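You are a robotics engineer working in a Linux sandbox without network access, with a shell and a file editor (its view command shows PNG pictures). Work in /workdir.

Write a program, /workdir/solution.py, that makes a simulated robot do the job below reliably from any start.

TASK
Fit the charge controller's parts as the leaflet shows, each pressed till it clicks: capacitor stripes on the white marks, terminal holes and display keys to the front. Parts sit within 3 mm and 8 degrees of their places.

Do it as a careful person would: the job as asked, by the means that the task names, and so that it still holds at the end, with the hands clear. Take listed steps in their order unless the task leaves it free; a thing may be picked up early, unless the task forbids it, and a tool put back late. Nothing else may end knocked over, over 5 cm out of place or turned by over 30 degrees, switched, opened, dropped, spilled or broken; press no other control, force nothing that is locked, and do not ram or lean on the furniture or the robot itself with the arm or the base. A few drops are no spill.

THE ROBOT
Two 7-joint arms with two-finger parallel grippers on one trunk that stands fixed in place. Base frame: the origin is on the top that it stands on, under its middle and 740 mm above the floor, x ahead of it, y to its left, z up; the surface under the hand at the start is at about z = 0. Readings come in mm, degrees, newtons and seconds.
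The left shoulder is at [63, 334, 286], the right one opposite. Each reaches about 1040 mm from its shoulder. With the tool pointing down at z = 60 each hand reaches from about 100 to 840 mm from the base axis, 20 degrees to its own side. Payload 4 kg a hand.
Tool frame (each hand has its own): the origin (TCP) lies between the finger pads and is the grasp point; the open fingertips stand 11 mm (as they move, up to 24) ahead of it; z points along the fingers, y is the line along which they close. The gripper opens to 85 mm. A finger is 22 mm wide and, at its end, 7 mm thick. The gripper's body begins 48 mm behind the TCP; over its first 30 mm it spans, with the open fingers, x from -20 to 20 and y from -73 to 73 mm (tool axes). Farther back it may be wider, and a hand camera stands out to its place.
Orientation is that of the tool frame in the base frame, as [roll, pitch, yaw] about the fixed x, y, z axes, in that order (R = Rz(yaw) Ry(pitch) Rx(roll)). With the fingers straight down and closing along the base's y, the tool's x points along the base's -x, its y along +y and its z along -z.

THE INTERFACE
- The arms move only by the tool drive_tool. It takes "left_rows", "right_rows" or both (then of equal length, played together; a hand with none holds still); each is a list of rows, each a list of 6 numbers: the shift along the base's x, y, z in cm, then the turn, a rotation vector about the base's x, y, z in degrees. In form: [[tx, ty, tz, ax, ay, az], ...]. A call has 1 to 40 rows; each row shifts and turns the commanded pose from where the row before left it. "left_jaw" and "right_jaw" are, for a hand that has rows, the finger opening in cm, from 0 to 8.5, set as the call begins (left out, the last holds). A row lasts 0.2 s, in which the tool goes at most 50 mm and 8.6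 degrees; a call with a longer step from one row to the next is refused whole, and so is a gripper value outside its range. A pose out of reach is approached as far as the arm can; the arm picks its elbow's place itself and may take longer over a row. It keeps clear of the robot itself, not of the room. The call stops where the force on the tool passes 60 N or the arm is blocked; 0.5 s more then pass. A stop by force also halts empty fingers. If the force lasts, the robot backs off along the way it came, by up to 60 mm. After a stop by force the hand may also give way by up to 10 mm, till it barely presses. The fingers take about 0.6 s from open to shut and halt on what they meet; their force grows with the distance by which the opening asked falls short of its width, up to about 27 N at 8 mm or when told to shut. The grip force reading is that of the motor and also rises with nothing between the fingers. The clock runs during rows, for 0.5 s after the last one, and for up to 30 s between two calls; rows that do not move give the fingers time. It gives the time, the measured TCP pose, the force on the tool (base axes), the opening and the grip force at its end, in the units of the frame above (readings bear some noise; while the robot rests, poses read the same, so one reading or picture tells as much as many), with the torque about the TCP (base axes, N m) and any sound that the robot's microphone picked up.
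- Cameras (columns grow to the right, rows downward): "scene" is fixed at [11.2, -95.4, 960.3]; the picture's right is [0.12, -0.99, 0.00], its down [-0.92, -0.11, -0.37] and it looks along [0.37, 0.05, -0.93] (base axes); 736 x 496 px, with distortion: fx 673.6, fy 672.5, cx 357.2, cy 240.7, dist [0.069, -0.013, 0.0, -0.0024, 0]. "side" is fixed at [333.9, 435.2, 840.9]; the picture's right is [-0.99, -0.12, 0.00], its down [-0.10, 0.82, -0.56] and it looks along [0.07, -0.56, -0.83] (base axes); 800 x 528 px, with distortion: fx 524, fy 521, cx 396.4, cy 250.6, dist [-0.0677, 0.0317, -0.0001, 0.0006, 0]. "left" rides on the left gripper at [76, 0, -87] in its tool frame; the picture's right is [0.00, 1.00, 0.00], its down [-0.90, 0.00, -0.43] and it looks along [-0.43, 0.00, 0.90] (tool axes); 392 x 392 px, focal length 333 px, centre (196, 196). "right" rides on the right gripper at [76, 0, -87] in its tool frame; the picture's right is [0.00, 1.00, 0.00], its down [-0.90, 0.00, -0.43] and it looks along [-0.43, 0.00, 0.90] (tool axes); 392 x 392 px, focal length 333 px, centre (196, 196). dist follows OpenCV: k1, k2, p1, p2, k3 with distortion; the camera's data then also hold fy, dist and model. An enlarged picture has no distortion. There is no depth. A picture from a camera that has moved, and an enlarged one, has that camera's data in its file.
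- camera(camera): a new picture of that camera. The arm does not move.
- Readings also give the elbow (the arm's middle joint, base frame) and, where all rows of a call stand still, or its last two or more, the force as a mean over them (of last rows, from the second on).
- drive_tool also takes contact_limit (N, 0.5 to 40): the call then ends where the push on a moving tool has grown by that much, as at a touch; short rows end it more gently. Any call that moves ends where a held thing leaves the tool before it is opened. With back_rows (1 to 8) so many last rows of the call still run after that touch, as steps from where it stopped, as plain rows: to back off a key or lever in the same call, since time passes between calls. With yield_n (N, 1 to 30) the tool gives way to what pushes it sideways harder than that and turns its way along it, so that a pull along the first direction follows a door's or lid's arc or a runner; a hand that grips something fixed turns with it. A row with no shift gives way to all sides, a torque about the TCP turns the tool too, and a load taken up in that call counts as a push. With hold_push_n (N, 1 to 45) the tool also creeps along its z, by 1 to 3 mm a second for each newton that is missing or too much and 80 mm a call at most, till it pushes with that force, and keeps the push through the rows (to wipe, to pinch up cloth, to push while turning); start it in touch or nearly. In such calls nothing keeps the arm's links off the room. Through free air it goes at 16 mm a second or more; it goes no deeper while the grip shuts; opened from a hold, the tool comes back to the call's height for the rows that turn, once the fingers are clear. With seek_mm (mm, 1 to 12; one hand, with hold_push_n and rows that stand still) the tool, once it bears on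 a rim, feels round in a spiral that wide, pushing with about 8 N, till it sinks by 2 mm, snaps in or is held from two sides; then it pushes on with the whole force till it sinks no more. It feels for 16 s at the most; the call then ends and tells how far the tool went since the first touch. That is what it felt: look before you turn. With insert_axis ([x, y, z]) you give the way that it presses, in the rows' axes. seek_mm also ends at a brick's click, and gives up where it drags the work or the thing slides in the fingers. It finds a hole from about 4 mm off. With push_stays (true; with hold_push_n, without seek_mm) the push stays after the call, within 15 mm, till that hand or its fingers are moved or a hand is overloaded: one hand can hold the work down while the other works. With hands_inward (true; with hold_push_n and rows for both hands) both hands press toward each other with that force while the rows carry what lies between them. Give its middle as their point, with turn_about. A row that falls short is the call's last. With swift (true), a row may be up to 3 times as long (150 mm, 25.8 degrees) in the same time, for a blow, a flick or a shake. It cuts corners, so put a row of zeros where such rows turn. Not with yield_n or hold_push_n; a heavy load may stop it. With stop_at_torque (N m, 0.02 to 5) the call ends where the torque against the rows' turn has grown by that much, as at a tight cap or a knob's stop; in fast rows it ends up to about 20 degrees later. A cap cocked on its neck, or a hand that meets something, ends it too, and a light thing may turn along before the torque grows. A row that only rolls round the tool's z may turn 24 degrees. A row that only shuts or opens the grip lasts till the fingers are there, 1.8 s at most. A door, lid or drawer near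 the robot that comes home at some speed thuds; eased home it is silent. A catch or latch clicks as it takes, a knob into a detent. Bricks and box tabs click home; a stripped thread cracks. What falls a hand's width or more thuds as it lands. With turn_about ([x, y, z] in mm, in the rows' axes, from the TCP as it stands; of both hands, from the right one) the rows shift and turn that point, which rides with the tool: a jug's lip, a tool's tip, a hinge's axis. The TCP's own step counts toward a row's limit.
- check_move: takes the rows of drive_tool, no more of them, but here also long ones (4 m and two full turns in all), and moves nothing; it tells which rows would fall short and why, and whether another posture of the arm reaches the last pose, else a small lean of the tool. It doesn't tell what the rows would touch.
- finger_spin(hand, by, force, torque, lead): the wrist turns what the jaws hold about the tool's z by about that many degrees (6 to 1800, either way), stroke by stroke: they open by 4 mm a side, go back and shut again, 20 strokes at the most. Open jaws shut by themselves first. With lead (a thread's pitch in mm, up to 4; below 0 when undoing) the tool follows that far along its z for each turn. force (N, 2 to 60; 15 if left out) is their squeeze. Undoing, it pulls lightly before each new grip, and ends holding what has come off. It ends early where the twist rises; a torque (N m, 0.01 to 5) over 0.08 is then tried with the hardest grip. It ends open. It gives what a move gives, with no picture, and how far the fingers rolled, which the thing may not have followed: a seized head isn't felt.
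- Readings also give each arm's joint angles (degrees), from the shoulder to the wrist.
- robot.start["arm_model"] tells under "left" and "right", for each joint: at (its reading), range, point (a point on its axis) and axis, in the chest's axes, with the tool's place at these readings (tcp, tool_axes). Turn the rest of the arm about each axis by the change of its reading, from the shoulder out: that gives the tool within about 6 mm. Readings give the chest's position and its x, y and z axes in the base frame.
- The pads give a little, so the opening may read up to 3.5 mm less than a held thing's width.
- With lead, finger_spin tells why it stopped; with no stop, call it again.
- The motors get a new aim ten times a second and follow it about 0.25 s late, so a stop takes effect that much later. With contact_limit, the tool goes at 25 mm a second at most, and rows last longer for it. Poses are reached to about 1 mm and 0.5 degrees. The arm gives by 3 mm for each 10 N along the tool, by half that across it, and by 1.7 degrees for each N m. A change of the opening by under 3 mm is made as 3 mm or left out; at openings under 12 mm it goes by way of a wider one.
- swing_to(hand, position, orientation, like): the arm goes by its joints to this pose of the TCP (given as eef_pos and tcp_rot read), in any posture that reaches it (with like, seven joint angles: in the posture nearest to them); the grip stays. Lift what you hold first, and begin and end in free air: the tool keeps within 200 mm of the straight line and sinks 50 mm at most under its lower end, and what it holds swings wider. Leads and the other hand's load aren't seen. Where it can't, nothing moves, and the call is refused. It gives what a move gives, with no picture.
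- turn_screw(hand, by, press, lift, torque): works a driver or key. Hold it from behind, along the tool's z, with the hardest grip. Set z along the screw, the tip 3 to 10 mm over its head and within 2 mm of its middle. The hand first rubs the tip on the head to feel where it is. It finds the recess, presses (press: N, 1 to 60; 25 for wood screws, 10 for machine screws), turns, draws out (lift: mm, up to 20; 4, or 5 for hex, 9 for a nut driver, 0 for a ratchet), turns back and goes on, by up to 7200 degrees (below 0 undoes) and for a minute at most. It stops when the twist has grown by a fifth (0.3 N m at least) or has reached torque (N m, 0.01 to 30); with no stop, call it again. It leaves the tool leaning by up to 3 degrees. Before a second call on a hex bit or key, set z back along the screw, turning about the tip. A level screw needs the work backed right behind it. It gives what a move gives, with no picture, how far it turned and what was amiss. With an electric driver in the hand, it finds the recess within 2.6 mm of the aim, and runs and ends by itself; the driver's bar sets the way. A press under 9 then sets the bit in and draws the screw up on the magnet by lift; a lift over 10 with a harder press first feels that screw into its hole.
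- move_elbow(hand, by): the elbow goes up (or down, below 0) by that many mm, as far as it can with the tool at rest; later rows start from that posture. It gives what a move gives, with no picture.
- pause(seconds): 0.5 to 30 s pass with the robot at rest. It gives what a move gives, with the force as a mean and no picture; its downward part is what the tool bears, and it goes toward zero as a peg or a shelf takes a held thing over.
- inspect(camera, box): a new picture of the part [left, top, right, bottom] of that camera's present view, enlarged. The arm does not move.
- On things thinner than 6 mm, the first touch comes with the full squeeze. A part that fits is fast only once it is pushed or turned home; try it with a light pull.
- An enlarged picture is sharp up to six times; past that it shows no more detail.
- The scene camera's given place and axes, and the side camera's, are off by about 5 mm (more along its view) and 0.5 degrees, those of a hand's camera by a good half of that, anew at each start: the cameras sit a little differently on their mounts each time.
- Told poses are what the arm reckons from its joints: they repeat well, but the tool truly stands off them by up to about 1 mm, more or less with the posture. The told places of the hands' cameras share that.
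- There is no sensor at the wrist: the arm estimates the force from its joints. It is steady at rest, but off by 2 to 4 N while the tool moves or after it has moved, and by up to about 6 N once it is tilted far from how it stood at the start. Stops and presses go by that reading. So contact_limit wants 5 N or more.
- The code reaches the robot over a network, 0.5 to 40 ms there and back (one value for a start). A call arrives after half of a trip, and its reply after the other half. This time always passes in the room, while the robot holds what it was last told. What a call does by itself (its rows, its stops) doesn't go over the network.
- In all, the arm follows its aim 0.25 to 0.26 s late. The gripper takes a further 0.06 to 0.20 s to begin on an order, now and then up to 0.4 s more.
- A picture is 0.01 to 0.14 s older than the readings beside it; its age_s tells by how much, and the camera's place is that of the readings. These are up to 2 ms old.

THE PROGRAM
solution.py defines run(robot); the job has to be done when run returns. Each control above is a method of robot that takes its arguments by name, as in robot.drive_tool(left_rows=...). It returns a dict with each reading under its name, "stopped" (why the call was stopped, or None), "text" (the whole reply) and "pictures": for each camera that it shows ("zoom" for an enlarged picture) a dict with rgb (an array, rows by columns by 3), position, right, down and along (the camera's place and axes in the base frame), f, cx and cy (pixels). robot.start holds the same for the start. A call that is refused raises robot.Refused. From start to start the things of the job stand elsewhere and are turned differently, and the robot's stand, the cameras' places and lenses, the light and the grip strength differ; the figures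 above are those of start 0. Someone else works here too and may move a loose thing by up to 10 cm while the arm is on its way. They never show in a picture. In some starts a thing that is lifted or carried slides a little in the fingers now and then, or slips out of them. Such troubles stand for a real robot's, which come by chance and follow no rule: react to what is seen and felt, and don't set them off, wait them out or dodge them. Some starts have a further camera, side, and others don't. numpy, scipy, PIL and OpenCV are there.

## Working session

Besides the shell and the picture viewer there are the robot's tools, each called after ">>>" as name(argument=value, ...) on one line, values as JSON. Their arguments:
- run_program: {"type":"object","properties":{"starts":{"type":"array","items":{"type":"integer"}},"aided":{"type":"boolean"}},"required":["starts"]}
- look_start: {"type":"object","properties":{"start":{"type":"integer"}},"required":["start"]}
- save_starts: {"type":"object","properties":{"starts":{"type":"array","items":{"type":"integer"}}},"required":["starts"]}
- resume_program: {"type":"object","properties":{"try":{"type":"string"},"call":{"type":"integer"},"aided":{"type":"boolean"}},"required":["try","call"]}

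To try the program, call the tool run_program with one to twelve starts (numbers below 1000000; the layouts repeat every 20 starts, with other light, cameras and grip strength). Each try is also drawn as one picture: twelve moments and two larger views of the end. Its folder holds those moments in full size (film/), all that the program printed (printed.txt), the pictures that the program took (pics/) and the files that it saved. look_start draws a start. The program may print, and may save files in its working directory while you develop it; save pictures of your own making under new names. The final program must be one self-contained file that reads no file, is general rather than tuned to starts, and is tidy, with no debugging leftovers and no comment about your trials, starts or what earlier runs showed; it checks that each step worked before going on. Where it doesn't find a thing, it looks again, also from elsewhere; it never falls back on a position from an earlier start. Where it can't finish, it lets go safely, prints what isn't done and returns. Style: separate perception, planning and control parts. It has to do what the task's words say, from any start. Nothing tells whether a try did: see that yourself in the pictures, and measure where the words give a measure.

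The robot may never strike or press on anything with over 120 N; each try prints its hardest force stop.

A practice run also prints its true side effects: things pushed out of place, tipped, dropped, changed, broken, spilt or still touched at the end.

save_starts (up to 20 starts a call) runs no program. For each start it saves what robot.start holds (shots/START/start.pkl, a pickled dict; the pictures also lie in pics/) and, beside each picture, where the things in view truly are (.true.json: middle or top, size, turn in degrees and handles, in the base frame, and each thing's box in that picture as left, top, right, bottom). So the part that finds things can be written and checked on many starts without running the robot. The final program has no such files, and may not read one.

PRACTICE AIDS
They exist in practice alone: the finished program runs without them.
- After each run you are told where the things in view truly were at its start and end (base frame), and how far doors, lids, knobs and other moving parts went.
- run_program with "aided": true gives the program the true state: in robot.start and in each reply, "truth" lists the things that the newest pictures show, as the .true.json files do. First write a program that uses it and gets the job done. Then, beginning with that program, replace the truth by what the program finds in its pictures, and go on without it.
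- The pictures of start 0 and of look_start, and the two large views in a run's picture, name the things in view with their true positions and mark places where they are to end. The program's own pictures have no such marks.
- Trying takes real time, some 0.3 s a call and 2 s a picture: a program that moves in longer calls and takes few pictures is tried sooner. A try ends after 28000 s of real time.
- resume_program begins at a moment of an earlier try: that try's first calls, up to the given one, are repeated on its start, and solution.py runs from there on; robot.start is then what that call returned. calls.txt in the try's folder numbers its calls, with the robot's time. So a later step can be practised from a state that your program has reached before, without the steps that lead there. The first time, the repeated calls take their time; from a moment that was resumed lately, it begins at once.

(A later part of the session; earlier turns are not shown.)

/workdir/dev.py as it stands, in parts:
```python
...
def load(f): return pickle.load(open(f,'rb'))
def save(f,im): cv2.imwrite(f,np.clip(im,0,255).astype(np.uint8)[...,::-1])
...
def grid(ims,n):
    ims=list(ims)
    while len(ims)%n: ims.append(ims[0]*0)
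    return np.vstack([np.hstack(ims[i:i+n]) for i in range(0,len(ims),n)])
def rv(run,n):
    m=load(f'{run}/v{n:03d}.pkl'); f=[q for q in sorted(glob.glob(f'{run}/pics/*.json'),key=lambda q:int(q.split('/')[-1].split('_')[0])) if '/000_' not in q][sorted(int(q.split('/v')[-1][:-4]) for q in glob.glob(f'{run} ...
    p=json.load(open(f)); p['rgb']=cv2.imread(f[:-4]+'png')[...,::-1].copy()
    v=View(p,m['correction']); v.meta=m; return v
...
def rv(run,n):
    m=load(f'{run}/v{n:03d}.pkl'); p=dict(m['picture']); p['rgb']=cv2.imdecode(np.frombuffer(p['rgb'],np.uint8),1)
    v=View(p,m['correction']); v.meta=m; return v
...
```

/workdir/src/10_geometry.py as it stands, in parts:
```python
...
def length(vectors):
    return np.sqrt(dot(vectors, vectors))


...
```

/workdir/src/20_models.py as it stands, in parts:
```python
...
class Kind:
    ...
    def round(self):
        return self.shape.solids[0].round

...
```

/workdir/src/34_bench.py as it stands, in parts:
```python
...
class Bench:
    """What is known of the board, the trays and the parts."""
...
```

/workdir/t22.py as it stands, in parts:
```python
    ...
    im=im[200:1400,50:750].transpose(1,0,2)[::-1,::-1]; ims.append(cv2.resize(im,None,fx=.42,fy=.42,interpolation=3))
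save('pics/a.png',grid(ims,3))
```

```bash
cd /workdir && cat > ds.py <<'E'
from dev import *
import time
def cases(pattern='runs/016_*'):
    out=[]
    for run in sorted(glob.glob(pattern)):
        for d in load(run+'/data.pkl'):
            d['run']=run; d['kind']=Bench().parts[d['part']].kind; out.append(d)
    return out
CASES=cases()
E
cat > t23.py <<'E'
from ds import *
ims=[]
for i,d in enumerate(CASES):
    if not d['close']: print(i,d['kind'].name,d['truth'],d['at'],d.get('scene')); im=np.zeros((130,130,3),np.uint8)
    else: im=cv2.resize(rv(d['run'],d['close'][0]).rgb[50:-50,50:-50],(130,130),interpolation=3).astype(np.uint8)
    cv2.putText(im,f"{i} t{d['truth'] and d['truth'].get('tilt')}",(2,11),0,.42,(255,255,0),1); ims.append(im)
    if 'scene' in d: print('far',i,d['kind'].name,d['truth'],d['at'])
save('pics/a.png',grid(ims,12)); print(len(CASES),[len(d['close']) for d in CASES].count(4))
print(sorted(round(float(length((np.array(d['truth']['centre'])-d['at'])[:2]))) for d in CASES if d['truth']))
E
python3 t23.py
```

```text
15 capacitor None [358.98  33.14  15.  ] 339
far 15 capacitor None [358.98  33.14  15.  ]
96 92
[0, 1, 1, 1, 2, 2, 2, 3, 3, 3, 4, 4, 4, 4, 4, 5, 5, 6, 6, 6, 7, 8, 9, 10, 10, 10, 11, 12, 14, 14, 14, 15, 15, 17, 17, 18, 19, 19, 19, 19, 20, 22, 23, 23, 23, 24, 24, 25, 25, 25, 26, 29, 30, 33, 36, 36, 37, 38, 40, 42, 43, 45, 45, 49, 51, 53, 54, 55, 55, 56, 57, 58, 62, 63, 65, 71, 77, 78, 82, 89, 91, 92, 103, 106, 106, 108, 109, 112, 116, 116, 176, 177, 206, 222, 283]
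```

View /workdir/pics/a.png

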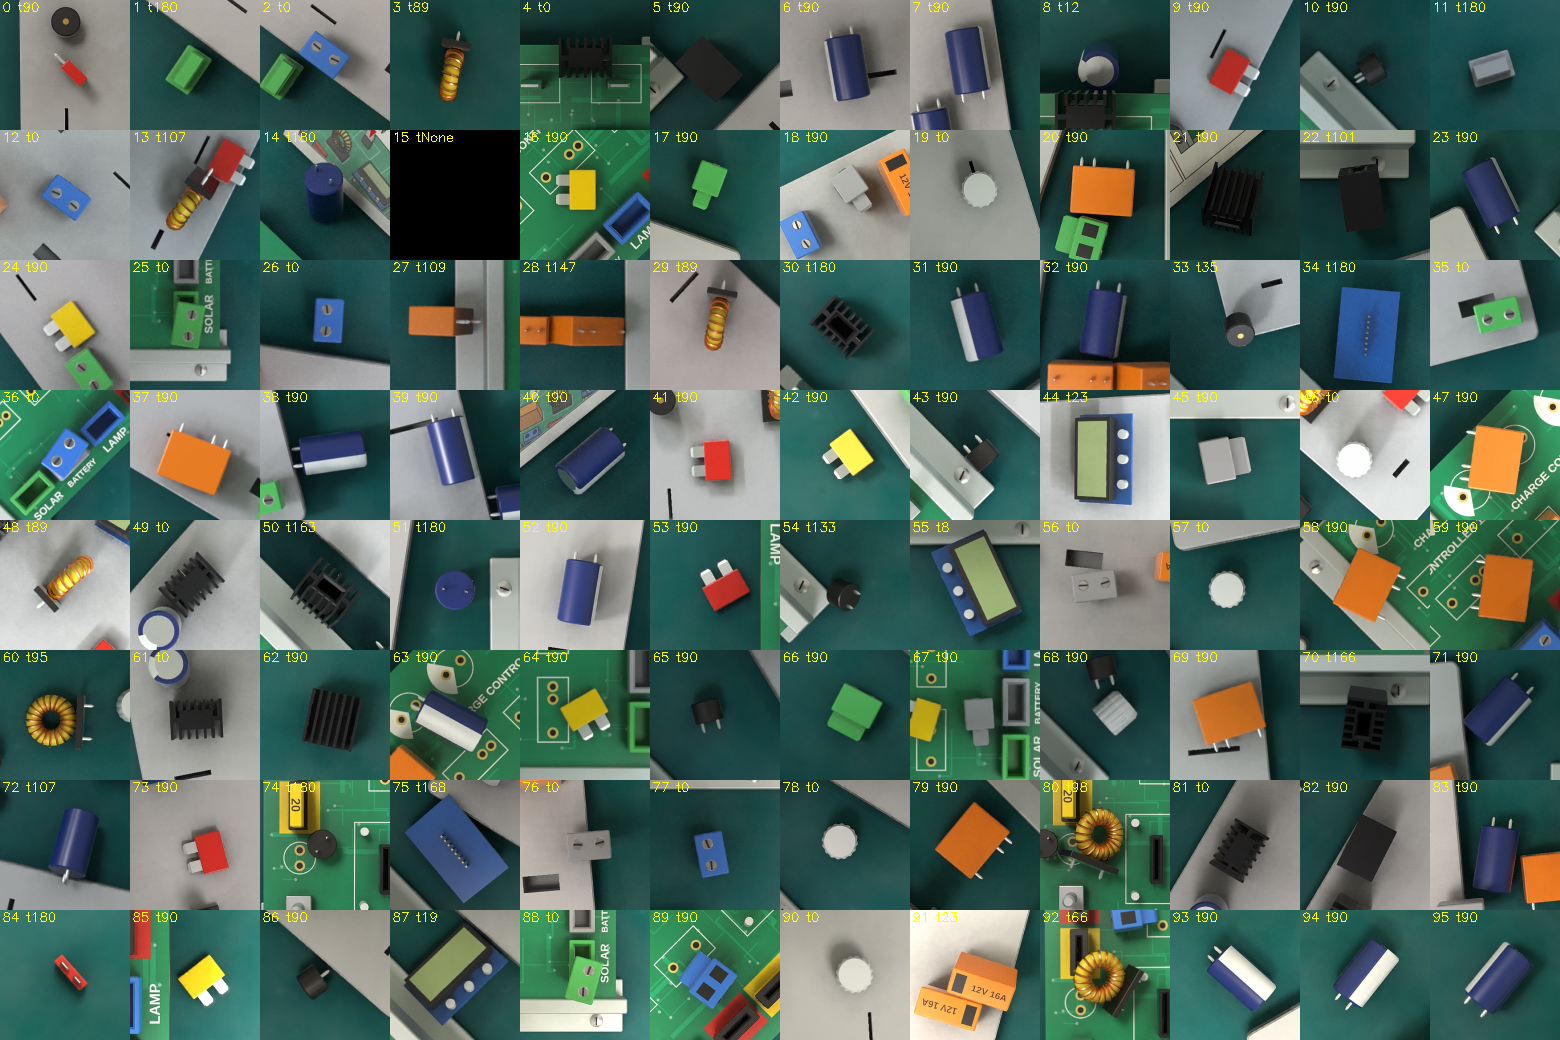

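```bash
cd /workdir && ls && wc -l src/*.py && cat src/00_head.py src/10_geometry.py src/20_models.py
```

```text
V.pkl
an1.py
ba.py
ba2.py
dbg.py
dev.py
ds.py
e1.py
e2.py
e3.py
ed.py
exlib.py
exp1.py
exp2.py
exp3.py
exp4.py
keep_013.py
log.txt
mock.py
pics
runs
shots
sm.py
solution.py
src
start0
t1.py
t10.py
t11.py
t12.py
t13.py
t14.py
t15.py
t16.py
t17.py
t18.py
t19.py
t2.py
t20.py
t21.py
t22.py
t23.py
t3.py
t4.py
t5.py
t6.py
t7.py
t8.py
t9.py
tr.py
tr2.py
   16 src/00_head.py
  246 src/10_geometry.py
  194 src/20_models.py
   58 src/30_perception.py
  140 src/31_edges.py
   64 src/32_search.py
   23 src/33_calib.py
   39 src/33_ground.py
   96 src/34_bench.py
   59 src/40_plan.py
   74 src/41_kin.py
  281 src/42_grasp.py
  136 src/50_arm.py
  213 src/60_job.py
 1639 total
"""Fits the parts of a charge controller onto its board, in the leaflet's order.

The file has five parts: geometry, the models of the things, perception,
planning and control. Lengths are in mm, angles in degrees, forces in N.
A pose is a 4 x 4 matrix that maps a thing's own frame into the base frame.
"""
from dataclasses import dataclass, replace
from functools import lru_cache
from itertools import islice, product

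import cv2
import numpy as np
from scipy.ndimage import gaussian_filter1d
from scipy.optimize import least_squares
from scipy.spatial.transform import Rotation


# ==========================================================================
# Geometry
# ==========================================================================

UP = np.array([0.0, 0.0, 1.0])


def shift(x=0.0, y=0.0, z=0.0):
    pose = np.eye(4)
    pose[:3, 3] = x, y, z
    return pose


def turn(x=0.0, y=0.0, z=0.0):
    """The pose that turns by the rotation vector (x, y, z)."""
    pose = np.eye(4)
    pose[:3, :3] = cv2.Rodrigues(np.radians([x, y, z], dtype=float))[0]
    return pose


def nudge(step):
    """The pose for six numbers: a shift and a rotation vector."""
    return shift(*step[:3]) @ turn(*step[3:])


def inverse(pose):
    back = np.eye(4)
    back[:3, :3] = pose[:3, :3].T
    back[:3, 3] = -pose[:3, :3].T @ pose[:3, 3]
    return back


def carry(pose, points):
    return np.asarray(points, float) @ pose[:3, :3].T + pose[:3, 3]


def rotation_vector(matrix):
    return Rotation.from_matrix(matrix[:3, :3]).as_rotvec(degrees=True)


def offset(start, end):
    """The six numbers that nudge `start` into `end`, in the axes of `start`."""
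    between = inverse(start) @ end
    return np.r_[between[:3, 3], rotation_vector(between)]


def dot(a, b):
    return np.einsum("...i,...i->...", a, b)


def length(vectors):
    return np.sqrt(dot(vectors, vectors))


def unit(vectors):
    return vectors / np.maximum(length(vectors), 1e-9)[..., None]


def heading(pose):
    """The direction of the pose's x axis, seen from above."""
    return float(np.degrees(np.arctan2(pose[1, 0], pose[0, 0])))


def lean(pose):
    """The angle between the pose's z axis and the vertical."""
    return float(np.degrees(np.arccos(np.clip(pose[2, 2], -1, 1))))


def wrapped(angle, period=360.0):
    return (angle + period / 2) % period - period / 2


@dataclass
class Solid:
    """A box, or a cylinder round its z axis. A very thin one is a print; a stroke is a print's outline alone."""
    pose: np.ndarray
    half: np.ndarray
    colour: tuple
    round: bool = False
    bevel: float = 0.0
    weight: float = 1.0
    stroke: bool = False

    def corners(self):
        """Points whose hull is the solid."""
        angles = np.radians(np.arange(0, 360, 22.5) if self.round else (45, 135, 225, 315))
        rim = np.c_[np.cos(angles), np.sin(angles)] * (1.0 if self.round else 2 ** 0.5)
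        return carry(self.pose, [self.half * (x, y, z) for x, y in rim for z in (-1, 1)])


PRINT = 0.02


def box(middle, size, colour, bevel=0.0, weight=1.0, turned=(0, 0, 0)):
    return Solid(shift(*middle) @ turn(*turned), np.array(size) / 2, colour, False, bevel, weight)


def block(x, y, bottom, top, width, depth, colour, bevel=0.0, weight=1.0):
    return box((x, y, (bottom + top) / 2), (width, depth, top - bottom), colour, bevel, weight)


def post(x, y, bottom, top, diameter, colour, bevel=0.0, weight=1.0):
    half = np.array([diameter, diameter, top - bottom]) / 2
    return Solid(shift(x, y, (bottom + top) / 2), half, colour, True, bevel, weight)


def patch(x, y, z, width, depth, colour, weight=1.0):
    return block(x, y, z, z + PRINT, width, depth, colour, 0.0, weight)


def spot(x, y, z, diameter, colour, weight=1.0):
    return post(x, y, z, z + PRINT, diameter, colour, 0.0, weight)


def stroke(solid):
    solid.stroke = True
    return solid


def edge_samples(solid, spacing):
    """Points on a solid's edges: rows of point, tangent and the two faces' normals."""
    core = np.maximum(solid.half - solid.bevel, 0.0)
    flat = solid.half[2] < PRINT
    ends = (1,) if flat else (1, -1)
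    axes, rows = np.eye(3), []

    def along(half):
        count = max(int(round(2 * half / spacing)), 1)
        return ((np.arange(count) + 0.5) / count * 2 - 1)[:, None] * max(half - 0.3, 0.0)

    if solid.round:
        count = max(int(2 * np.pi * solid.half[0] / spacing), 12)
        angle = (np.arange(count) + 0.5) * 2 * np.pi / count
        radial = np.c_[np.cos(angle), np.sin(angle), np.zeros(count)]
        for end in ends:
            rows.append((radial * core[0] + end * core[2] * UP, np.cross(UP, radial), end * UP, radial))
        if solid.half[2] > 1:
            for sense in (1, -1):
                rows.append((along(core[2]) * UP, sense * UP, np.zeros(3), np.zeros(3)))
    else:
        for run, first, second in ((0, 2, 1), (1, 2, 0), (2, 0, 1)):
            if run == 2 and solid.half[2] < 1:
                continue
            for one in (ends if first == 2 else (1, -1)):
                for other in (1, -1):
                    corner = one * core[first] * axes[first] + other * core[second] * axes[second]
                    rows.append((corner + along(core[run]) * axes[run], axes[run],
                                 one * axes[first], other * axes[second]))
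    samples = np.concatenate([np.stack(np.broadcast_arrays(*row), axis=1) for row in rows])
    samples = samples @ solid.pose[:3, :3].T
    samples[:, 0] += solid.pose[:3, 3]
    return samples


class Shape:
    """A rigid thing made of solids."""

    def __init__(self, solids, spacing=1.0):
        self.solids = solids
        self.poses = np.array([s.pose for s in solids])
        self.halves = np.array([s.half for s in solids])
        self.rounds = np.array([s.round for s in solids])
        self.bevels = np.array([s.bevel for s in solids])
        self.strokes = np.array([s.stroke for s in solids])
        self.colours = np.array([s.colour for s in solids], float)
        self.hulls = [s.corners() for s in solids if s.half[2] > PRINT]
        self.corners = np.concatenate(self.hulls)
        edged = [i for i, s in enumerate(solids) if s.weight > 0]
        samples = [edge_samples(solids[i], spacing) for i in edged]
        self.edges = np.concatenate(samples + [np.zeros((0, 4, 3))])
        self.owners = np.repeat(edged, [len(s) for s in samples]).astype(int)
        self.weights = np.array([s.weight for s in solids])[self.owners]

    def outline(self, eye):
        """The edges that face an eye, all in the shape's frame.

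        Gives points, tangents, the samples' numbers, and which of them lie
        between two faces in view.
        """
        point, tangent, first, second = np.moveaxis(self.edges, 1, 0)
        sight = unit(eye - point)
        across = unit(np.cross(tangent, sight))
        flank = ~first.any(axis=1)
        faces = (dot(first, sight) > 0.02).astype(int) + (dot(second, sight) > 0.02)
        flat = self.halves[self.owners, 2] < PRINT
        bevel = self.bevels[self.owners]
        outward = np.where(flat[:, None], second, first + second)
        away = across * np.where(flank | (dot(across, outward) > 0), 1, -1)[:, None]
        reach = np.where(flank, self.halves[self.owners, 0], bevel)
        bulge = np.where((faces == 2)[:, None], unit(first + second), away)
        seen = np.where(flat, dot(first, sight) > 0.15, flank | (faces > 0))
        index = np.flatnonzero(seen)
        crease = (faces == 2) & ~flat
        return (point + bulge * reach[:, None])[index], tangent[index], index, crease[index]


class Scene:
    """Shapes at their poses, to cast rays at."""

    def __init__(self, placed):
        filled = ~np.concatenate([shape.strokes for shape, _ in placed])
        self.poses = np.concatenate([pose @ shape.poses for shape, pose in placed])[filled]
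        self.halves, self.rounds, self.bevels, self.colours = (
            np.concatenate([getattr(shape, name) for shape, _ in placed])[filled]
            for name in ("halves", "rounds", "bevels", "colours"))
        self.things = np.repeat(np.arange(len(placed)), [len(shape.solids) for shape, _ in placed])[filled]

    def cast(self, eyes, rays, shrink=0.0):
        """For each ray: the distance to the first hit, the solid's number (or -1), the normal."""
        eyes = np.broadcast_to(eyes, rays.shape)
        middles = self.poses[:, :3, 3]
        ahead = rays @ middles.T - dot(eyes, rays)[:, None]
        apart = dot(middles, middles) - 2 * eyes @ middles.T + dot(eyes, eyes)[:, None]
        ray, solid = np.nonzero(apart - ahead ** 2 < dot(self.halves, self.halves) + 0.01)
        axes = self.poses[solid, :3, :3]
        origin = np.einsum("nij,ni->nj", axes, eyes[ray] - middles[solid])
        way = np.einsum("nij,ni->nj", axes, rays[ray])
        way[np.abs(way) < 1e-9] = 1e-9
        half = np.maximum(self.halves[solid] - shrink * self.bevels[solid, None], PRINT / 2)
        slack = half / np.abs(way)
        enter, leave = -origin / way - slack, -origin / way + slack
        curved = self.rounds[solid]
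        a, b = dot(way[curved, :2], way[curved, :2]), dot(origin[curved, :2], way[curved, :2])
        room = b ** 2 - a * (dot(origin[curved, :2], origin[curved, :2]) - half[curved, 0] ** 2)
        width = np.where(room > 0, np.sqrt(np.abs(room)), -1.0) / a
        enter[curved, :2], leave[curved, :2] = (-b / a - width)[:, None], (-b / a + width)[:, None]
        depth = enter.max(axis=1)
        hits = np.flatnonzero((depth < leave.min(axis=1)) & (depth > 0))
        hits = hits[np.argsort(-depth[hits])]
        face = enter[hits].argmax(axis=1)
        normal = -np.sign(way[hits]) * np.eye(3)[face]
        side = curved[hits] & (face < 2)
        normal[side] = unit((origin[hits] + depth[hits, None] * way[hits])[side] * (1, 1, 0))
        distance, number, normals = np.full(len(rays), np.inf), np.full(len(rays), -1), np.zeros(rays.shape)
        distance[ray[hits]], number[ray[hits]] = depth[hits], solid[hits]
        normals[ray[hits]] = np.einsum("nij,nj->ni", axes[hits], normal)
        return distance, number, normals

    def paint(self, eyes, rays):
        """The colour that each ray meets, roughly shaded, and the shape's number (or -1)."""
        _, number, normal = self.cast(eyes, rays, shrink=0.25)
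        colour = self.colours[number] * (0.62 + 0.38 * normal[:, 2:])
        colour[number < 0] = TABLE
        return colour, np.where(number < 0, -1, self.things[number])


# ==========================================================================
# Models. The board's and the trays' frames have x to the right, y to the
# back and z up, with the origin in the top face. A part's frame has the same
# axes when it is fitted, with the origin under the middle of its body.
# ==========================================================================

TABLE, FOAM, STEEL = (20, 85, 82), (135, 136, 140), (150, 155, 155)
LACQUER, WHITE, GOLD, BLACK = (35, 115, 72), (195, 200, 198), (175, 155, 80), (28, 28, 30)
RED, YELLOW, ORANGE = (175, 35, 35), (195, 165, 20), (195, 98, 28)
GREEN, GREY, BLUE, NAVY = (62, 150, 62), (115, 120, 128), (42, 88, 172), (36, 42, 105)
COPPER, SCREEN = (170, 115, 35), (135, 160, 105)

BOARD_HEIGHT = 30.0
TRAY_HEIGHT = 12.0


def board_solids():
    solids = [block(-1, 0, -4, -PRINT, 196, 120, LACQUER, weight=0.3)]
    for side in (1, -1):
        solids += [block(-1 + side * 97.5, 0, -30, 11, 7, 127, STEEL, 0.5, 0.0),
                   block(-1 + side * 107, 0, -30, -27, 40, 127, STEEL, 0.5, 0.0)]
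    for x, y, width, depth in ((27, 40, 25.8, 19.8), (69, 40, 25.8, 19.8), (-71, 0, 30.7, 14.7),
                               (-29, 0, 30.7, 14.7), (13, 0, 27.7, 15.8), (65, 0, 45.7, 29.8)):
        solids.append(stroke(patch(x, y, 0, width, depth, WHITE)))
    solids.append(stroke(spot(60, -42, 0, 15.9, WHITE)))
    for x in (-77, -46, -15):
        solids.append(stroke(spot(x, 40, 0, 19.5, WHITE)))
        for angle in range(-45, 46, 15):
            middle = carry(shift(x, 40, 0.06) @ turn(z=angle), (-7.3, 0, 0))
            solids.append(box(middle, (10.6, 3.6, PRINT), WHITE, weight=0.0, turned=(0, 0, angle)))
    holes = [(x + d, 40) for x in (-77, -46, -15) for d in (-5, 5)]
    holes += [(x + d, 0) for x in (-71, -29) for d in (-11, 5, 11)]
    holes += [(5, 0), (21, 0), (56.2, -42), (63.8, -42)]
    for x, y in holes:
        solids += [stroke(spot(x, y, 0.09, 4.25, GOLD)), spot(x, y, 0.09, 5.2, GOLD, 0.0), spot(x, y, 0.12, 3.15, BLACK, 0.0)]
    for x, colour in ((-79, GREEN), (-52, GREY), (-25, BLUE)):
        solids += [block(x, -42, 0, 10, 23, 13, colour, 0.5, 0.3),
                   patch(x, -42, 10, 17.2, 6.8, tuple(0.45 * np.array(colour)), 0.0)]
    for x, colour in ((7, RED), (35, YELLOW)):
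        solids += [patch(x, -42, 0, 25.8, 20, colour), block(x, -42, 0, 10, 23, 9, BLACK, 0.5, 0.3)]
    solids.append(block(65, 0, 0, 8, 24, 5.8, BLACK, 0.4, 0.3))
    solids += [post(65 + x, y, 0, 8, 4, WHITE, 0.0, 0.3) for x in (-18, 18) for y in (-10.5, 10.5)]
    solids += [block(84, -42, 0, 7, 12, 12, STEEL, 0.3, 0.3), post(84, -42, 7, 19.5, 6, STEEL, 0.7, 0.0)]
    for x in (27, 69):
        solids += [block(x, 40, 0, 10, 10, 4.5, BLACK, 0.3, 0.3), block(x, 40, 10, 16, 10, 2.5, STEEL, 0.5, 0.0)]
    return solids


def pins(places, length=4.0):
    return [post(x, 0, -length, 0, 2.0, STEEL, 0.0, 0.0) for x in places]


def fuse_solids(colour):
    blades = [block(x, 0, -6, 0, 5, 1.2, STEEL, 0.0, 0.0) for x in (-4.6, 4.6)]
    return [block(0, 0, 0, 13, 19, 5, colour, 0.5), patch(0, 0, 13, 6, 3.5, tuple(0.6 * np.array(colour)), 0.0)] + blades


def terminal_solids(colour):
    solids = [block(0, 0, 0, 13.6, 20, 13, colour, 0.6), block(0, 0, -7, 0, 16.6, 6.2, colour, 0.5, 0.3)]
    for x in (-5, 5):
        solids += [post(x, 1.2, 13.6, 14.0, 4.8, STEEL, 0.0, 0.3),
                   box((x, -6.5, 6), (6, 6, PRINT), BLACK, turned=(90, 0, 0))]
    return solids


def relay_solids():
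    return [block(0, 0, 0, 22, 29, 12.7, ORANGE, 0.6), patch(-10.5, 0, 22, 5, 9, BLACK)] + pins((-11, 5, 11))


def capacitor_solids():
    solids = [post(0, 0, 0, 30, 18, NAVY, 1.0), spot(0, 0, 30, 13.8, WHITE)]
    for angle in (-24, 0, 24):
        middle = carry(turn(z=angle), (-7.75, 0, 15.1))
        solids.append(box(middle, (2.6, 3.7, 29.9), WHITE, 0.2, 1.0, (0, 0, angle)))
    return solids + pins((-5, 5))


def buzzer_solids():
    return [post(0, 0, 0, 10, 14, BLACK, 0.5), spot(0, 0, 10, 3, GOLD, 2.0)] + pins((-3.8, 3.8))


def knob_solids():
    return [post(0, 0, 0, 14.6, 16.6, STEEL, 0.8, 0.3), spot(0, 0, 15, 14.8, STEEL)]


def heat_sink_solids():
    fins = [block(3.8 * i, 0, 0, 26, 1.3, 18, BLACK) for i in range(-3, 4)]
    return fins + [block(0, 0, 0, 26, 16, 9, BLACK), block(0, 0, 0, 26, 23, 2, BLACK)]


def choke_solids():
    solids = [block(0, 0, 0, 3, 26, 14, BLACK, 0.4)]
    for angle in range(0, 360, 20):
        ring = shift(z=16) @ turn(y=angle) @ shift(x=8.7)
        solids.append(Solid(ring, np.array([4.4, 4.4, 2.3]), COPPER, True, 0.0, 0.15))
    return solids + pins((-8, 8))


def display_solids():
    solids = [block(0, 0, 0, 1.6, 44, 28, BLUE), block(0, 3.5, 1.6, 9, 40, 19, BLACK, 0.4),
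              patch(0, 3.5, 9, 36.4, 15.4, SCREEN), block(0, 0, -6, 0, 18, 1.5, BLACK, 0.0, 0.0)]
    return solids + [post(x, -10, 1.6, 5.5, 4.5, WHITE) for x in (-12, 0, 12)]


BOARD = Shape(board_solids(), spacing=1.5)
TRAY = Shape([block(0, 0, -TRAY_HEIGHT, 0, 148, 148, FOAM, 1.5)], spacing=4.0)


@dataclass(eq=False)
class Kind:
    """A kind of part.

    size: of its body, where fingers can grip it. lead: how far it travels into
    its seat. tips: the fingertips' height over the body's underside when it
    stands. period: the smallest turn after which it fits again. stiff: its seat
    grips it all the way in.
    """
    name: str
    shape: Shape
    size: tuple
    lead: float
    tips: float
    period: float
    stiff: bool = False

    @property
    def round(self):
        return self.shape.solids[0].round

    def middle(self, pose):
        return carry(pose, (0, 0, self.size[2] / 2))

    def turns(self, pose):
        """The poses that are as good as this one."""
        return [pose @ turn(z=angle) for angle in np.arange(0, 360, self.period)]


RED_FUSE = Kind("red fuse", Shape(fuse_solids(RED), 0.7), (19, 5, 13), 6, 2.5, 180, stiff=True)
YELLOW_FUSE = Kind("yellow fuse", Shape(fuse_solids(YELLOW), 0.7), (19, 5, 13), 6, 2.5, 180, stiff=True)
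BUZZER = Kind("buzzer", Shape(buzzer_solids(), 0.7), (14, 14, 10), 4, 2, 180)
DISPLAY = Kind("display module", Shape(display_solids()), (40, 19, 9), 6, 3.5, 360, stiff=True)
GREEN_BLOCK = Kind("green terminal block", Shape(terminal_solids(GREEN)), (20, 13, 14), 7, 3, 360)
GREY_BLOCK = Kind("grey terminal block", Shape(terminal_solids(GREY)), (20, 13, 14), 7, 3, 360)
BLUE_BLOCK = Kind("blue terminal block", Shape(terminal_solids(BLUE)), (20, 13, 14), 7, 3, 360)
KNOB = Kind("menu knob", Shape(knob_solids(), 0.7), (17, 17, 15), 9, 3, 180)
RELAY = Kind("relay", Shape(relay_solids()), (29, 12.7, 22), 4, 5, 360)
CHOKE = Kind("ring choke", Shape(choke_solids()), (26, 9, 29), 4, 6, 180)
HEAT_SINK = Kind("heat sink", Shape(heat_sink_solids(), 1.5), (24, 18, 26), 16, 11, 180)
CAPACITOR = Kind("capacitor", Shape(capacitor_solids()), (18, 18, 30), 4, 10, 360)

# The leaflet's steps in their order: each part with its seat on the board.
LEAFLET = (
    (RED_FUSE, (7, -42, 10)), (YELLOW_FUSE, (35, -42, 10)),
    (BUZZER, (60, -42, 0)),
    (DISPLAY, (65, 0, 8)),
    (GREEN_BLOCK, (-79, -42, 10)), (GREY_BLOCK, (-52, -42, 10)), (BLUE_BLOCK, (-25, -42, 10)),
    (KNOB, (84, -42, 10.4)),
    (RELAY, (-71, 0, 0)), (RELAY, (-29, 0, 0)),
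    (CHOKE, (13, 0, 0)),
    (HEAT_SINK, (27, 40, 0)), (HEAT_SINK, (69, 40, 0)),
    (CAPACITOR, (-77, 40, 0)), (CAPACITOR, (-46, 40, 0)), (CAPACITOR, (-15, 40, 0)),
)

# The kit's two trays: each part with its slot and the way it is packed.
PACKING = (
    ((CAPACITOR, -50, 55, 0), (CAPACITOR, 0, 55, 180),
     (RELAY, -50, 0, 0), (GREY_BLOCK, 0, 0, 0), (RELAY, 50, 0, 180),
     (BLUE_BLOCK, -50, -55, 0), (YELLOW_FUSE, 0, -55, 0), (GREEN_BLOCK, 50, -55, 180)),
    ((CAPACITOR, -50, 55, 0), (HEAT_SINK, 0, 55, 0), (HEAT_SINK, 50, 55, 0),
     (CHOKE, -50, 0, 0), (DISPLAY, 50, 0, 0),
     (BUZZER, -50, -55, 0), (RED_FUSE, 0, -55, 0), (KNOB, 50, -55, 0)),
)


CAMERA_MOUNT = shift(76, 0, -87) @ turn(y=-25.45) @ turn(z=90)


def fingertip(opening):
    """How far the fingertips stand ahead of the TCP."""
    link = 57.15
    return 24.3 - link + np.sqrt(link ** 2 - (opening / 2 - 5.7) ** 2)


def gripper_shape(opening):
    """The fingers in the tool's frame."""
    tip, solids = fingertip(opening), []
    for side in (1, -1):
        solids += [block(0, side * (opening / 2 + 0.6), tip - 37.5, tip - 3, 22, 1.6, BLACK, weight=0.0),
                   block(0, side * (opening / 2 + 4.2), tip - 37.5, tip - 3, 22, 5.6, (100, 102, 102), weight=0.0),
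                   block(0, side * (opening / 2 + 10.5), tip - 37.5, tip - 6, 18, 7, BLACK, weight=0.0),
                   block(0, side * (opening / 2 + 21), -70, tip - 34, 39, 39, BLACK, weight=0.0)]
    return Shape(solids)
```

```bash
cd /workdir && cat src/30_perception.py src/31_edges.py src/32_search.py
```

```text
# ==========================================================================
# Perception
# ==========================================================================

class View:
    """A picture with its camera's pose and lens."""

    def __init__(self, picture, correction=np.eye(4)):
        self.rgb = np.asarray(picture["rgb"], np.float32)
        axes = np.array([picture["right"], picture["down"], picture["along"]], float).T
        self.told = shift(*picture["position"])
        self.told[:3, :3] = Rotation.from_matrix(axes).as_matrix()
        self.pose = self.told @ correction
        self.focal = np.array([picture["f"], picture.get("fy", picture["f"])], float)
        self.centre = np.array([picture["cx"], picture["cy"]], float) - 0.5
        self.dist = np.array(picture.get("dist", np.zeros(5)), float)
        self.size = np.array(self.rgb.shape[1::-1])

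    @property
    def eye(self):
        return self.pose[:3, 3]

    @property
    def tool(self):
        """For a hand's camera: the tool's pose as the picture was taken."""
        return self.told @ inverse(CAMERA_MOUNT)

    def scale(self, pose):
        """Pixels to the mm at a pose."""
        return self.focal[0] / np.linalg.norm(pose[:3, 3] - self.eye)

    def project(self, points):
        local = (np.asarray(points, float) - self.eye) @ self.pose[:3, :3]
        flat = local[..., :2] / np.maximum(local[..., 2:], 1.0)
        if self.dist.any():
            k1, k2, p1, p2, k3 = self.dist
            x, y = np.moveaxis(flat, -1, 0)
            r2 = np.minimum(x * x + y * y, 1.0)
            gain = 1 + r2 * (k1 + r2 * (k2 + r2 * k3))
            flat = np.stack([x * gain + 2 * p1 * x * y + p2 * (r2 + 2 * x * x),
                             y * gain + p1 * (r2 + 2 * y * y) + 2 * p2 * x * y], axis=-1)
        return flat * self.focal + self.centre

    def rays(self, pixels):
        flat = (np.asarray(pixels, float) - self.centre) / self.focal
        if self.dist.any():
            flat = cv2.undistortPoints(flat.reshape(-1, 1, 2), np.eye(3), self.dist).reshape(flat.shape)
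        return unit(np.concatenate([flat, np.ones_like(flat[..., :1])], axis=-1)) @ self.pose[:3, :3].T

    def inside(self, pixels, margin=0.0):
        return ((pixels >= margin) & (pixels <= self.size - 1 - margin)).all(axis=-1)

    def sample(self, pixels):
        """The colours at a two-dimensional array of pixels."""
        return cv2.remap(self.rgb, pixels.astype(np.float32), None, cv2.INTER_LINEAR,
                         borderMode=cv2.BORDER_REPLICATE)


OPPONENT = np.array([[0.29, 0.29, 0.29], [0.71, -0.71, 0.0], [0.41, 0.41, -0.82]]).T


class Outline:
    """The edges of a shape that a picture should show, with the change of colour across each."""

    def __init__(self, view, shape, pose, scene):
        points, tangents, index, crease = shape.outline(carry(inverse(pose), view.eye))
        world = carry(pose, points)
        keep = np.flatnonzero(view.inside(view.project(world), 4))
        depth = np.linalg.norm(world[keep] - view.eye, axis=1)
        keep = keep[scene.cast(view.eye, unit(world[keep] - view.eye), shrink=0.5)[0] > depth - 0.5]
        self.view, self.scale = view, view.scale(pose)
        self.points, self.pixels = points[keep], view.project(world[keep])
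        self.runs = unit(view.project(carry(pose, self.points + 0.1 * tangents[keep])) - self.pixels)
        self.normals = self.runs[:, ::-1] * (1, -1)

        gap = max(0.3 * self.scale, 0.6)
        sides = np.concatenate([self.pixels - gap * self.normals, self.pixels + gap * self.normals])
        colours, things = scene.paint(view.eye, view.rays(sides))
        before, behind = np.split(colours, 2)
        border = np.not_equal(*np.split(things, 2))
        owners = shape.owners[index[keep]]
        own = shape.colours[owners]
        self.strokes = shape.strokes[owners]
        alone = np.minimum(length(before - own), length(behind - own)) > 40
        line = 0.5 * (own - LACQUER) * (alone | (shape.halves[owners, 0] < 3))[:, None]
        contrast = np.where(self.strokes[:, None], line, behind - before) @ OPPONENT
        strength = length(contrast)
        shiny = (own == STEEL).all(axis=1)
        self.sense = unit(contrast) * ((length(contrast * (0.4, 1, 1)) > 22) & ~shiny)[:, None]
        self.faint = np.clip(0.15 * strength, 4, 10)
        notable = np.clip(strength / 25 + shiny, border * (before + behind).min(axis=1) / 500, 1)
        self.expected = shape.weights[index[keep]] * np.where(crease[keep], 0.3, 1.0) * notable

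    def response(self, slopes):
        """How strongly the slopes of colour (points, trials, channels) speak for each edge."""
        size = length(slopes)
        agree = np.maximum(dot(slopes, self.sense[:, None]), 0)
        return np.where(self.sense.any(axis=1)[:, None], agree ** 2 / np.maximum(size, 1e-3), size)

    def trace(self, reach):
        """Finds each edge in the picture, within `reach` mm of where it should be."""
        self.found, self.weights = self.pixels, self.expected
        if not len(self.points):
            return self
        width = max(reach * self.scale, 1.5)
        step = max(0.5, width / 24)
        sharp, soft = max(0.7, step) / step, max(0.3 * self.scale, 0.7, step) / step
        margin = int(2.5 * soft) + 1
        steps = np.arange(-int(width / step) - margin - 1, int(width / step) + margin + 2) * step
        line = self.pixels[:, None] + steps[:, None] * self.normals[:, None]
        profile = sum(self.view.sample(line + s * 0.3 * self.scale * self.runs[:, None]) for s in (-1, 0, 1))
        profile = (profile - profile.mean(axis=1, keepdims=True)) / 3 @ OPPONENT
        slopes = np.where(self.strokes[:, None, None], -3 * soft ** 2 * gaussian_filter1d(profile, soft, 1, order=2),
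                          2.5 * sharp * gaussian_filter1d(profile, sharp, 1, order=1))
        score, steps = self.response(slopes[:, margin:-margin]), steps[margin:-margin]
        peak = (score[:, 1:-1] >= score[:, :-2]) & (score[:, 1:-1] > score[:, 2:])
        rating = peak * score[:, 1:-1] * np.exp(-0.5 * (steps[1:-1] / width) ** 2)
        best, row = rating.argmax(axis=1) + 1, np.arange(len(score))
        low, top, high = (score[row, best + d] for d in (-1, 0, 1))
        fine = np.clip(0.5 * (low - high) / np.minimum(low - 2 * top + high, -1e-6), -0.5, 0.5)
        self.found = self.pixels + (steps[best] + fine * step)[:, None] * self.normals
        self.weights = self.expected * rating.any(axis=1) * np.clip((top - 1.5) / self.faint, 0, 1)
        return self

    def misses(self, pose):
        """How far, in pixels, each point lies off its traced edge with the shape at that pose."""
        return dot(self.view.project(carry(pose, self.points)) - self.found, self.normals)

    def rate(self, poses, blur):
        """For each of many poses near its own: the weight of the outline that falls on fitting edges."""
        if not len(self.points):
            return np.zeros(len(poses))
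        sigma = max(blur * self.scale, 0.7)
        smooth = cv2.GaussianBlur((self.view.rgb @ OPPONENT).astype(np.float32), (0, 0), sigma)
        world = np.einsum("kij,nj->nki", poses[:, :3, :3], self.points) + poses[:, :3, 3]
        pixels = self.view.project(world).astype(np.float32)
        right, down = (cv2.remap(cv2.Sobel(smooth, -1, *order, scale=2.5 * sigma / 8), pixels, None, cv2.INTER_LINEAR)
                       for order in ((1, 0), (0, 1)))
        across, along = (right * way[:, :1, None] + down * way[:, 1:, None] for way in (self.normals, self.runs))
        response = np.maximum(self.response(across) - length(along), 0)
        return self.expected @ (response / (response + self.faint[:, None]))


def trials(pose, *ranges, axes=np.eye(4)):
    """A pose, varied by all combinations of the values given for three shifts and three turns in those axes."""
    steps = np.array(np.meshgrid(*ranges), float).reshape(6, -1).T.reshape(-1, 2, 3) @ axes[:3, :3].T
    poses = np.tile(pose, (len(steps), 1, 1))
    poses[:, :3, :3] = Rotation.from_rotvec(steps[:, 1], degrees=True).as_matrix() @ pose[:3, :3]
    poses[:, :3, 3] += steps[:, 0]
    return poses


def span(reach, step):
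    return np.arange(-round(reach / step), round(reach / step) + 1) * step


def best_trial(views, shape, pose, poses, others, blur=0.4):
    """Of many poses near `pose`, the one at which the shape's outline best falls on the pictures' edges."""
    scene = Scene([(shape, pose), *others])
    return poses[sum(Outline(view, shape, pose, scene).rate(poses, blur) for view in views).argmax()]


@dataclass
class Fit:
    """A fitted pose; how much of the expected outline bears it out, and how much was in view."""
    pose: np.ndarray
    support: float
    extent: float
    outlines: list


def fit_pose(views, shape, guess, spread, others=(), reaches=(1.0, 0.5), axes=np.eye(4)):
    """Moves a shape from `guess` till its edges lie on those of the pictures.

    `spread` is how far it may go (three shifts and three turns in those
    axes); `others` are the shapes round it, with their poses.
    """
    pose, into_axes = guess, np.kron(np.eye(2), axes[:3, :3].T @ guess[:3, :3])
    stiffness = into_axes.T @ np.diag(1 / np.maximum(spread, 1e-3) ** 2) @ into_axes
    for reach in reaches:
        scene = Scene([(shape, pose), *others])
        outlines = [Outline(view, shape, pose, scene).trace(reach) for view in views]
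        for cut in (1.2, 0.8, 0.6):
            matrix, pull = stiffness.copy(), stiffness @ offset(pose, guess)
            for outline in outlines:
                miss = outline.misses(pose)
                slopes = np.stack([outline.misses(pose @ nudge(0.01 * e)) - miss for e in np.eye(6)], 1) / 0.01
                trust = np.maximum(1 - (miss / max(cut * reach * outline.scale, 1.2)) ** 2, 0) ** 2
                weight = outline.weights * trust / max(1.0, 0.25 * outline.scale) ** 2
                matrix += slopes.T @ (weight[:, None] * slopes)
                pull -= slopes.T @ (weight * miss)
            pose = pose @ nudge(np.linalg.solve(matrix, pull))
    extent = sum(outline.expected.sum() for outline in outlines)
    borne = sum(outline.weights[np.abs(outline.misses(pose)) < max(0.35 * outline.scale, 0.8)].sum()
                for outline in outlines)
    return Fit(pose, borne / max(extent, 1e-6), extent, outlines)


def level_grid(middle, radius, cell):
    """The points of a level square round `middle`: rows run along y, columns along x."""
    steps = np.arange(-int(radius / cell), int(radius / cell) + 1) * cell
    x, y = np.meshgrid(steps, steps)
    return np.stack([x, y, np.zeros_like(x)], axis=-1) + middle


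def flattened(view, grid, cell):
    """The picture as it falls on a level grid; what it doesn't show is taken as table."""
    pixels = view.project(grid)
    blur = 0.4 * cell * view.focal[0] / np.linalg.norm(grid.mean(axis=(0, 1)) - view.eye)
    colours = cv2.remap(cv2.GaussianBlur(view.rgb, (0, 0), max(blur, 0.3)), pixels.astype(np.float32), None,
                        cv2.INTER_LINEAR)
    colours[~view.inside(pixels)] = TABLE
    return colours


def likeness(colours):
    """Colours in the form in which they are compared: brightness counts less than hue."""
    return cv2.GaussianBlur((np.sqrt(colours) * 12 @ OPPONENT).astype(np.float32), (0, 0), 0.7)


def search(view, placed, middle, radius, headings, cell, margin=8.0):
    """Finds the level pose, within `radius` of `middle`, at which a group of shapes looks most like the picture.

    Gives the correlation and the pose.
    """
    middle = np.asarray(middle, float)
    size = max(np.abs(carry(pose, shape.edges[:, 0])[:, :2]).max() for shape, pose in placed) * 1.42 + margin
    window, area = level_grid(middle, size, cell), level_grid(middle, int(size / cell) * cell + radius, cell)
    picture = likeness(flattened(view, area, cell))
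    rays = unit(window - view.eye).reshape(-1, 3)
    rim = cv2.getStructuringElement(cv2.MORPH_ELLIPSE, (2 * int(margin / cell) + 1,) * 2)
    best = -1.0, shift(*middle)
    for angle in headings:
        pose = shift(*middle) @ turn(z=angle)
        colours, number = Scene([(shape, pose @ at) for shape, at in placed]).paint(view.eye, rays)
        mask = cv2.dilate((number >= 0).reshape(window.shape[:2]).astype(np.uint8), rim)
        scores = correlation(picture, likeness(colours.reshape(window.shape)), mask)
        row, column = np.unravel_index(scores.argmax(), scores.shape)
        if scores[row, column] > best[0]:
            half = len(window) // 2
            best = float(scores[row, column]), shift(*area[row + half, column + half]) @ turn(z=angle)
    return best


def correlation(picture, template, mask):
    """The normalised correlation of a masked template; flat regions score low."""
    mask = mask.astype(np.float32)
    count = mask.sum()
    template = (template - (template * mask[..., None]).sum(axis=(0, 1)) / count) * mask[..., None]
    power = float((template ** 2).sum())
    spread = cv2.matchTemplate((picture ** 2).sum(axis=2), mask, cv2.TM_CCORR)
    for channel in cv2.split(picture):
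        spread -= cv2.matchTemplate(channel, mask, cv2.TM_CCORR) ** 2 / count
    return cv2.matchTemplate(picture, template, cv2.TM_CCORR) / np.sqrt(power * np.maximum(spread, 0.25 * power))


def locate(view, placed, middle, radius, headings):
    """A coarse search for a large thing, then a finer one."""
    _, pose = search(view, placed, middle, radius, headings, 4.0, 12.0)
    return search(view, placed, pose[:3, 3], 8.0, heading(pose) + np.arange(-6, 6.1, 1.5), 2.0)
```

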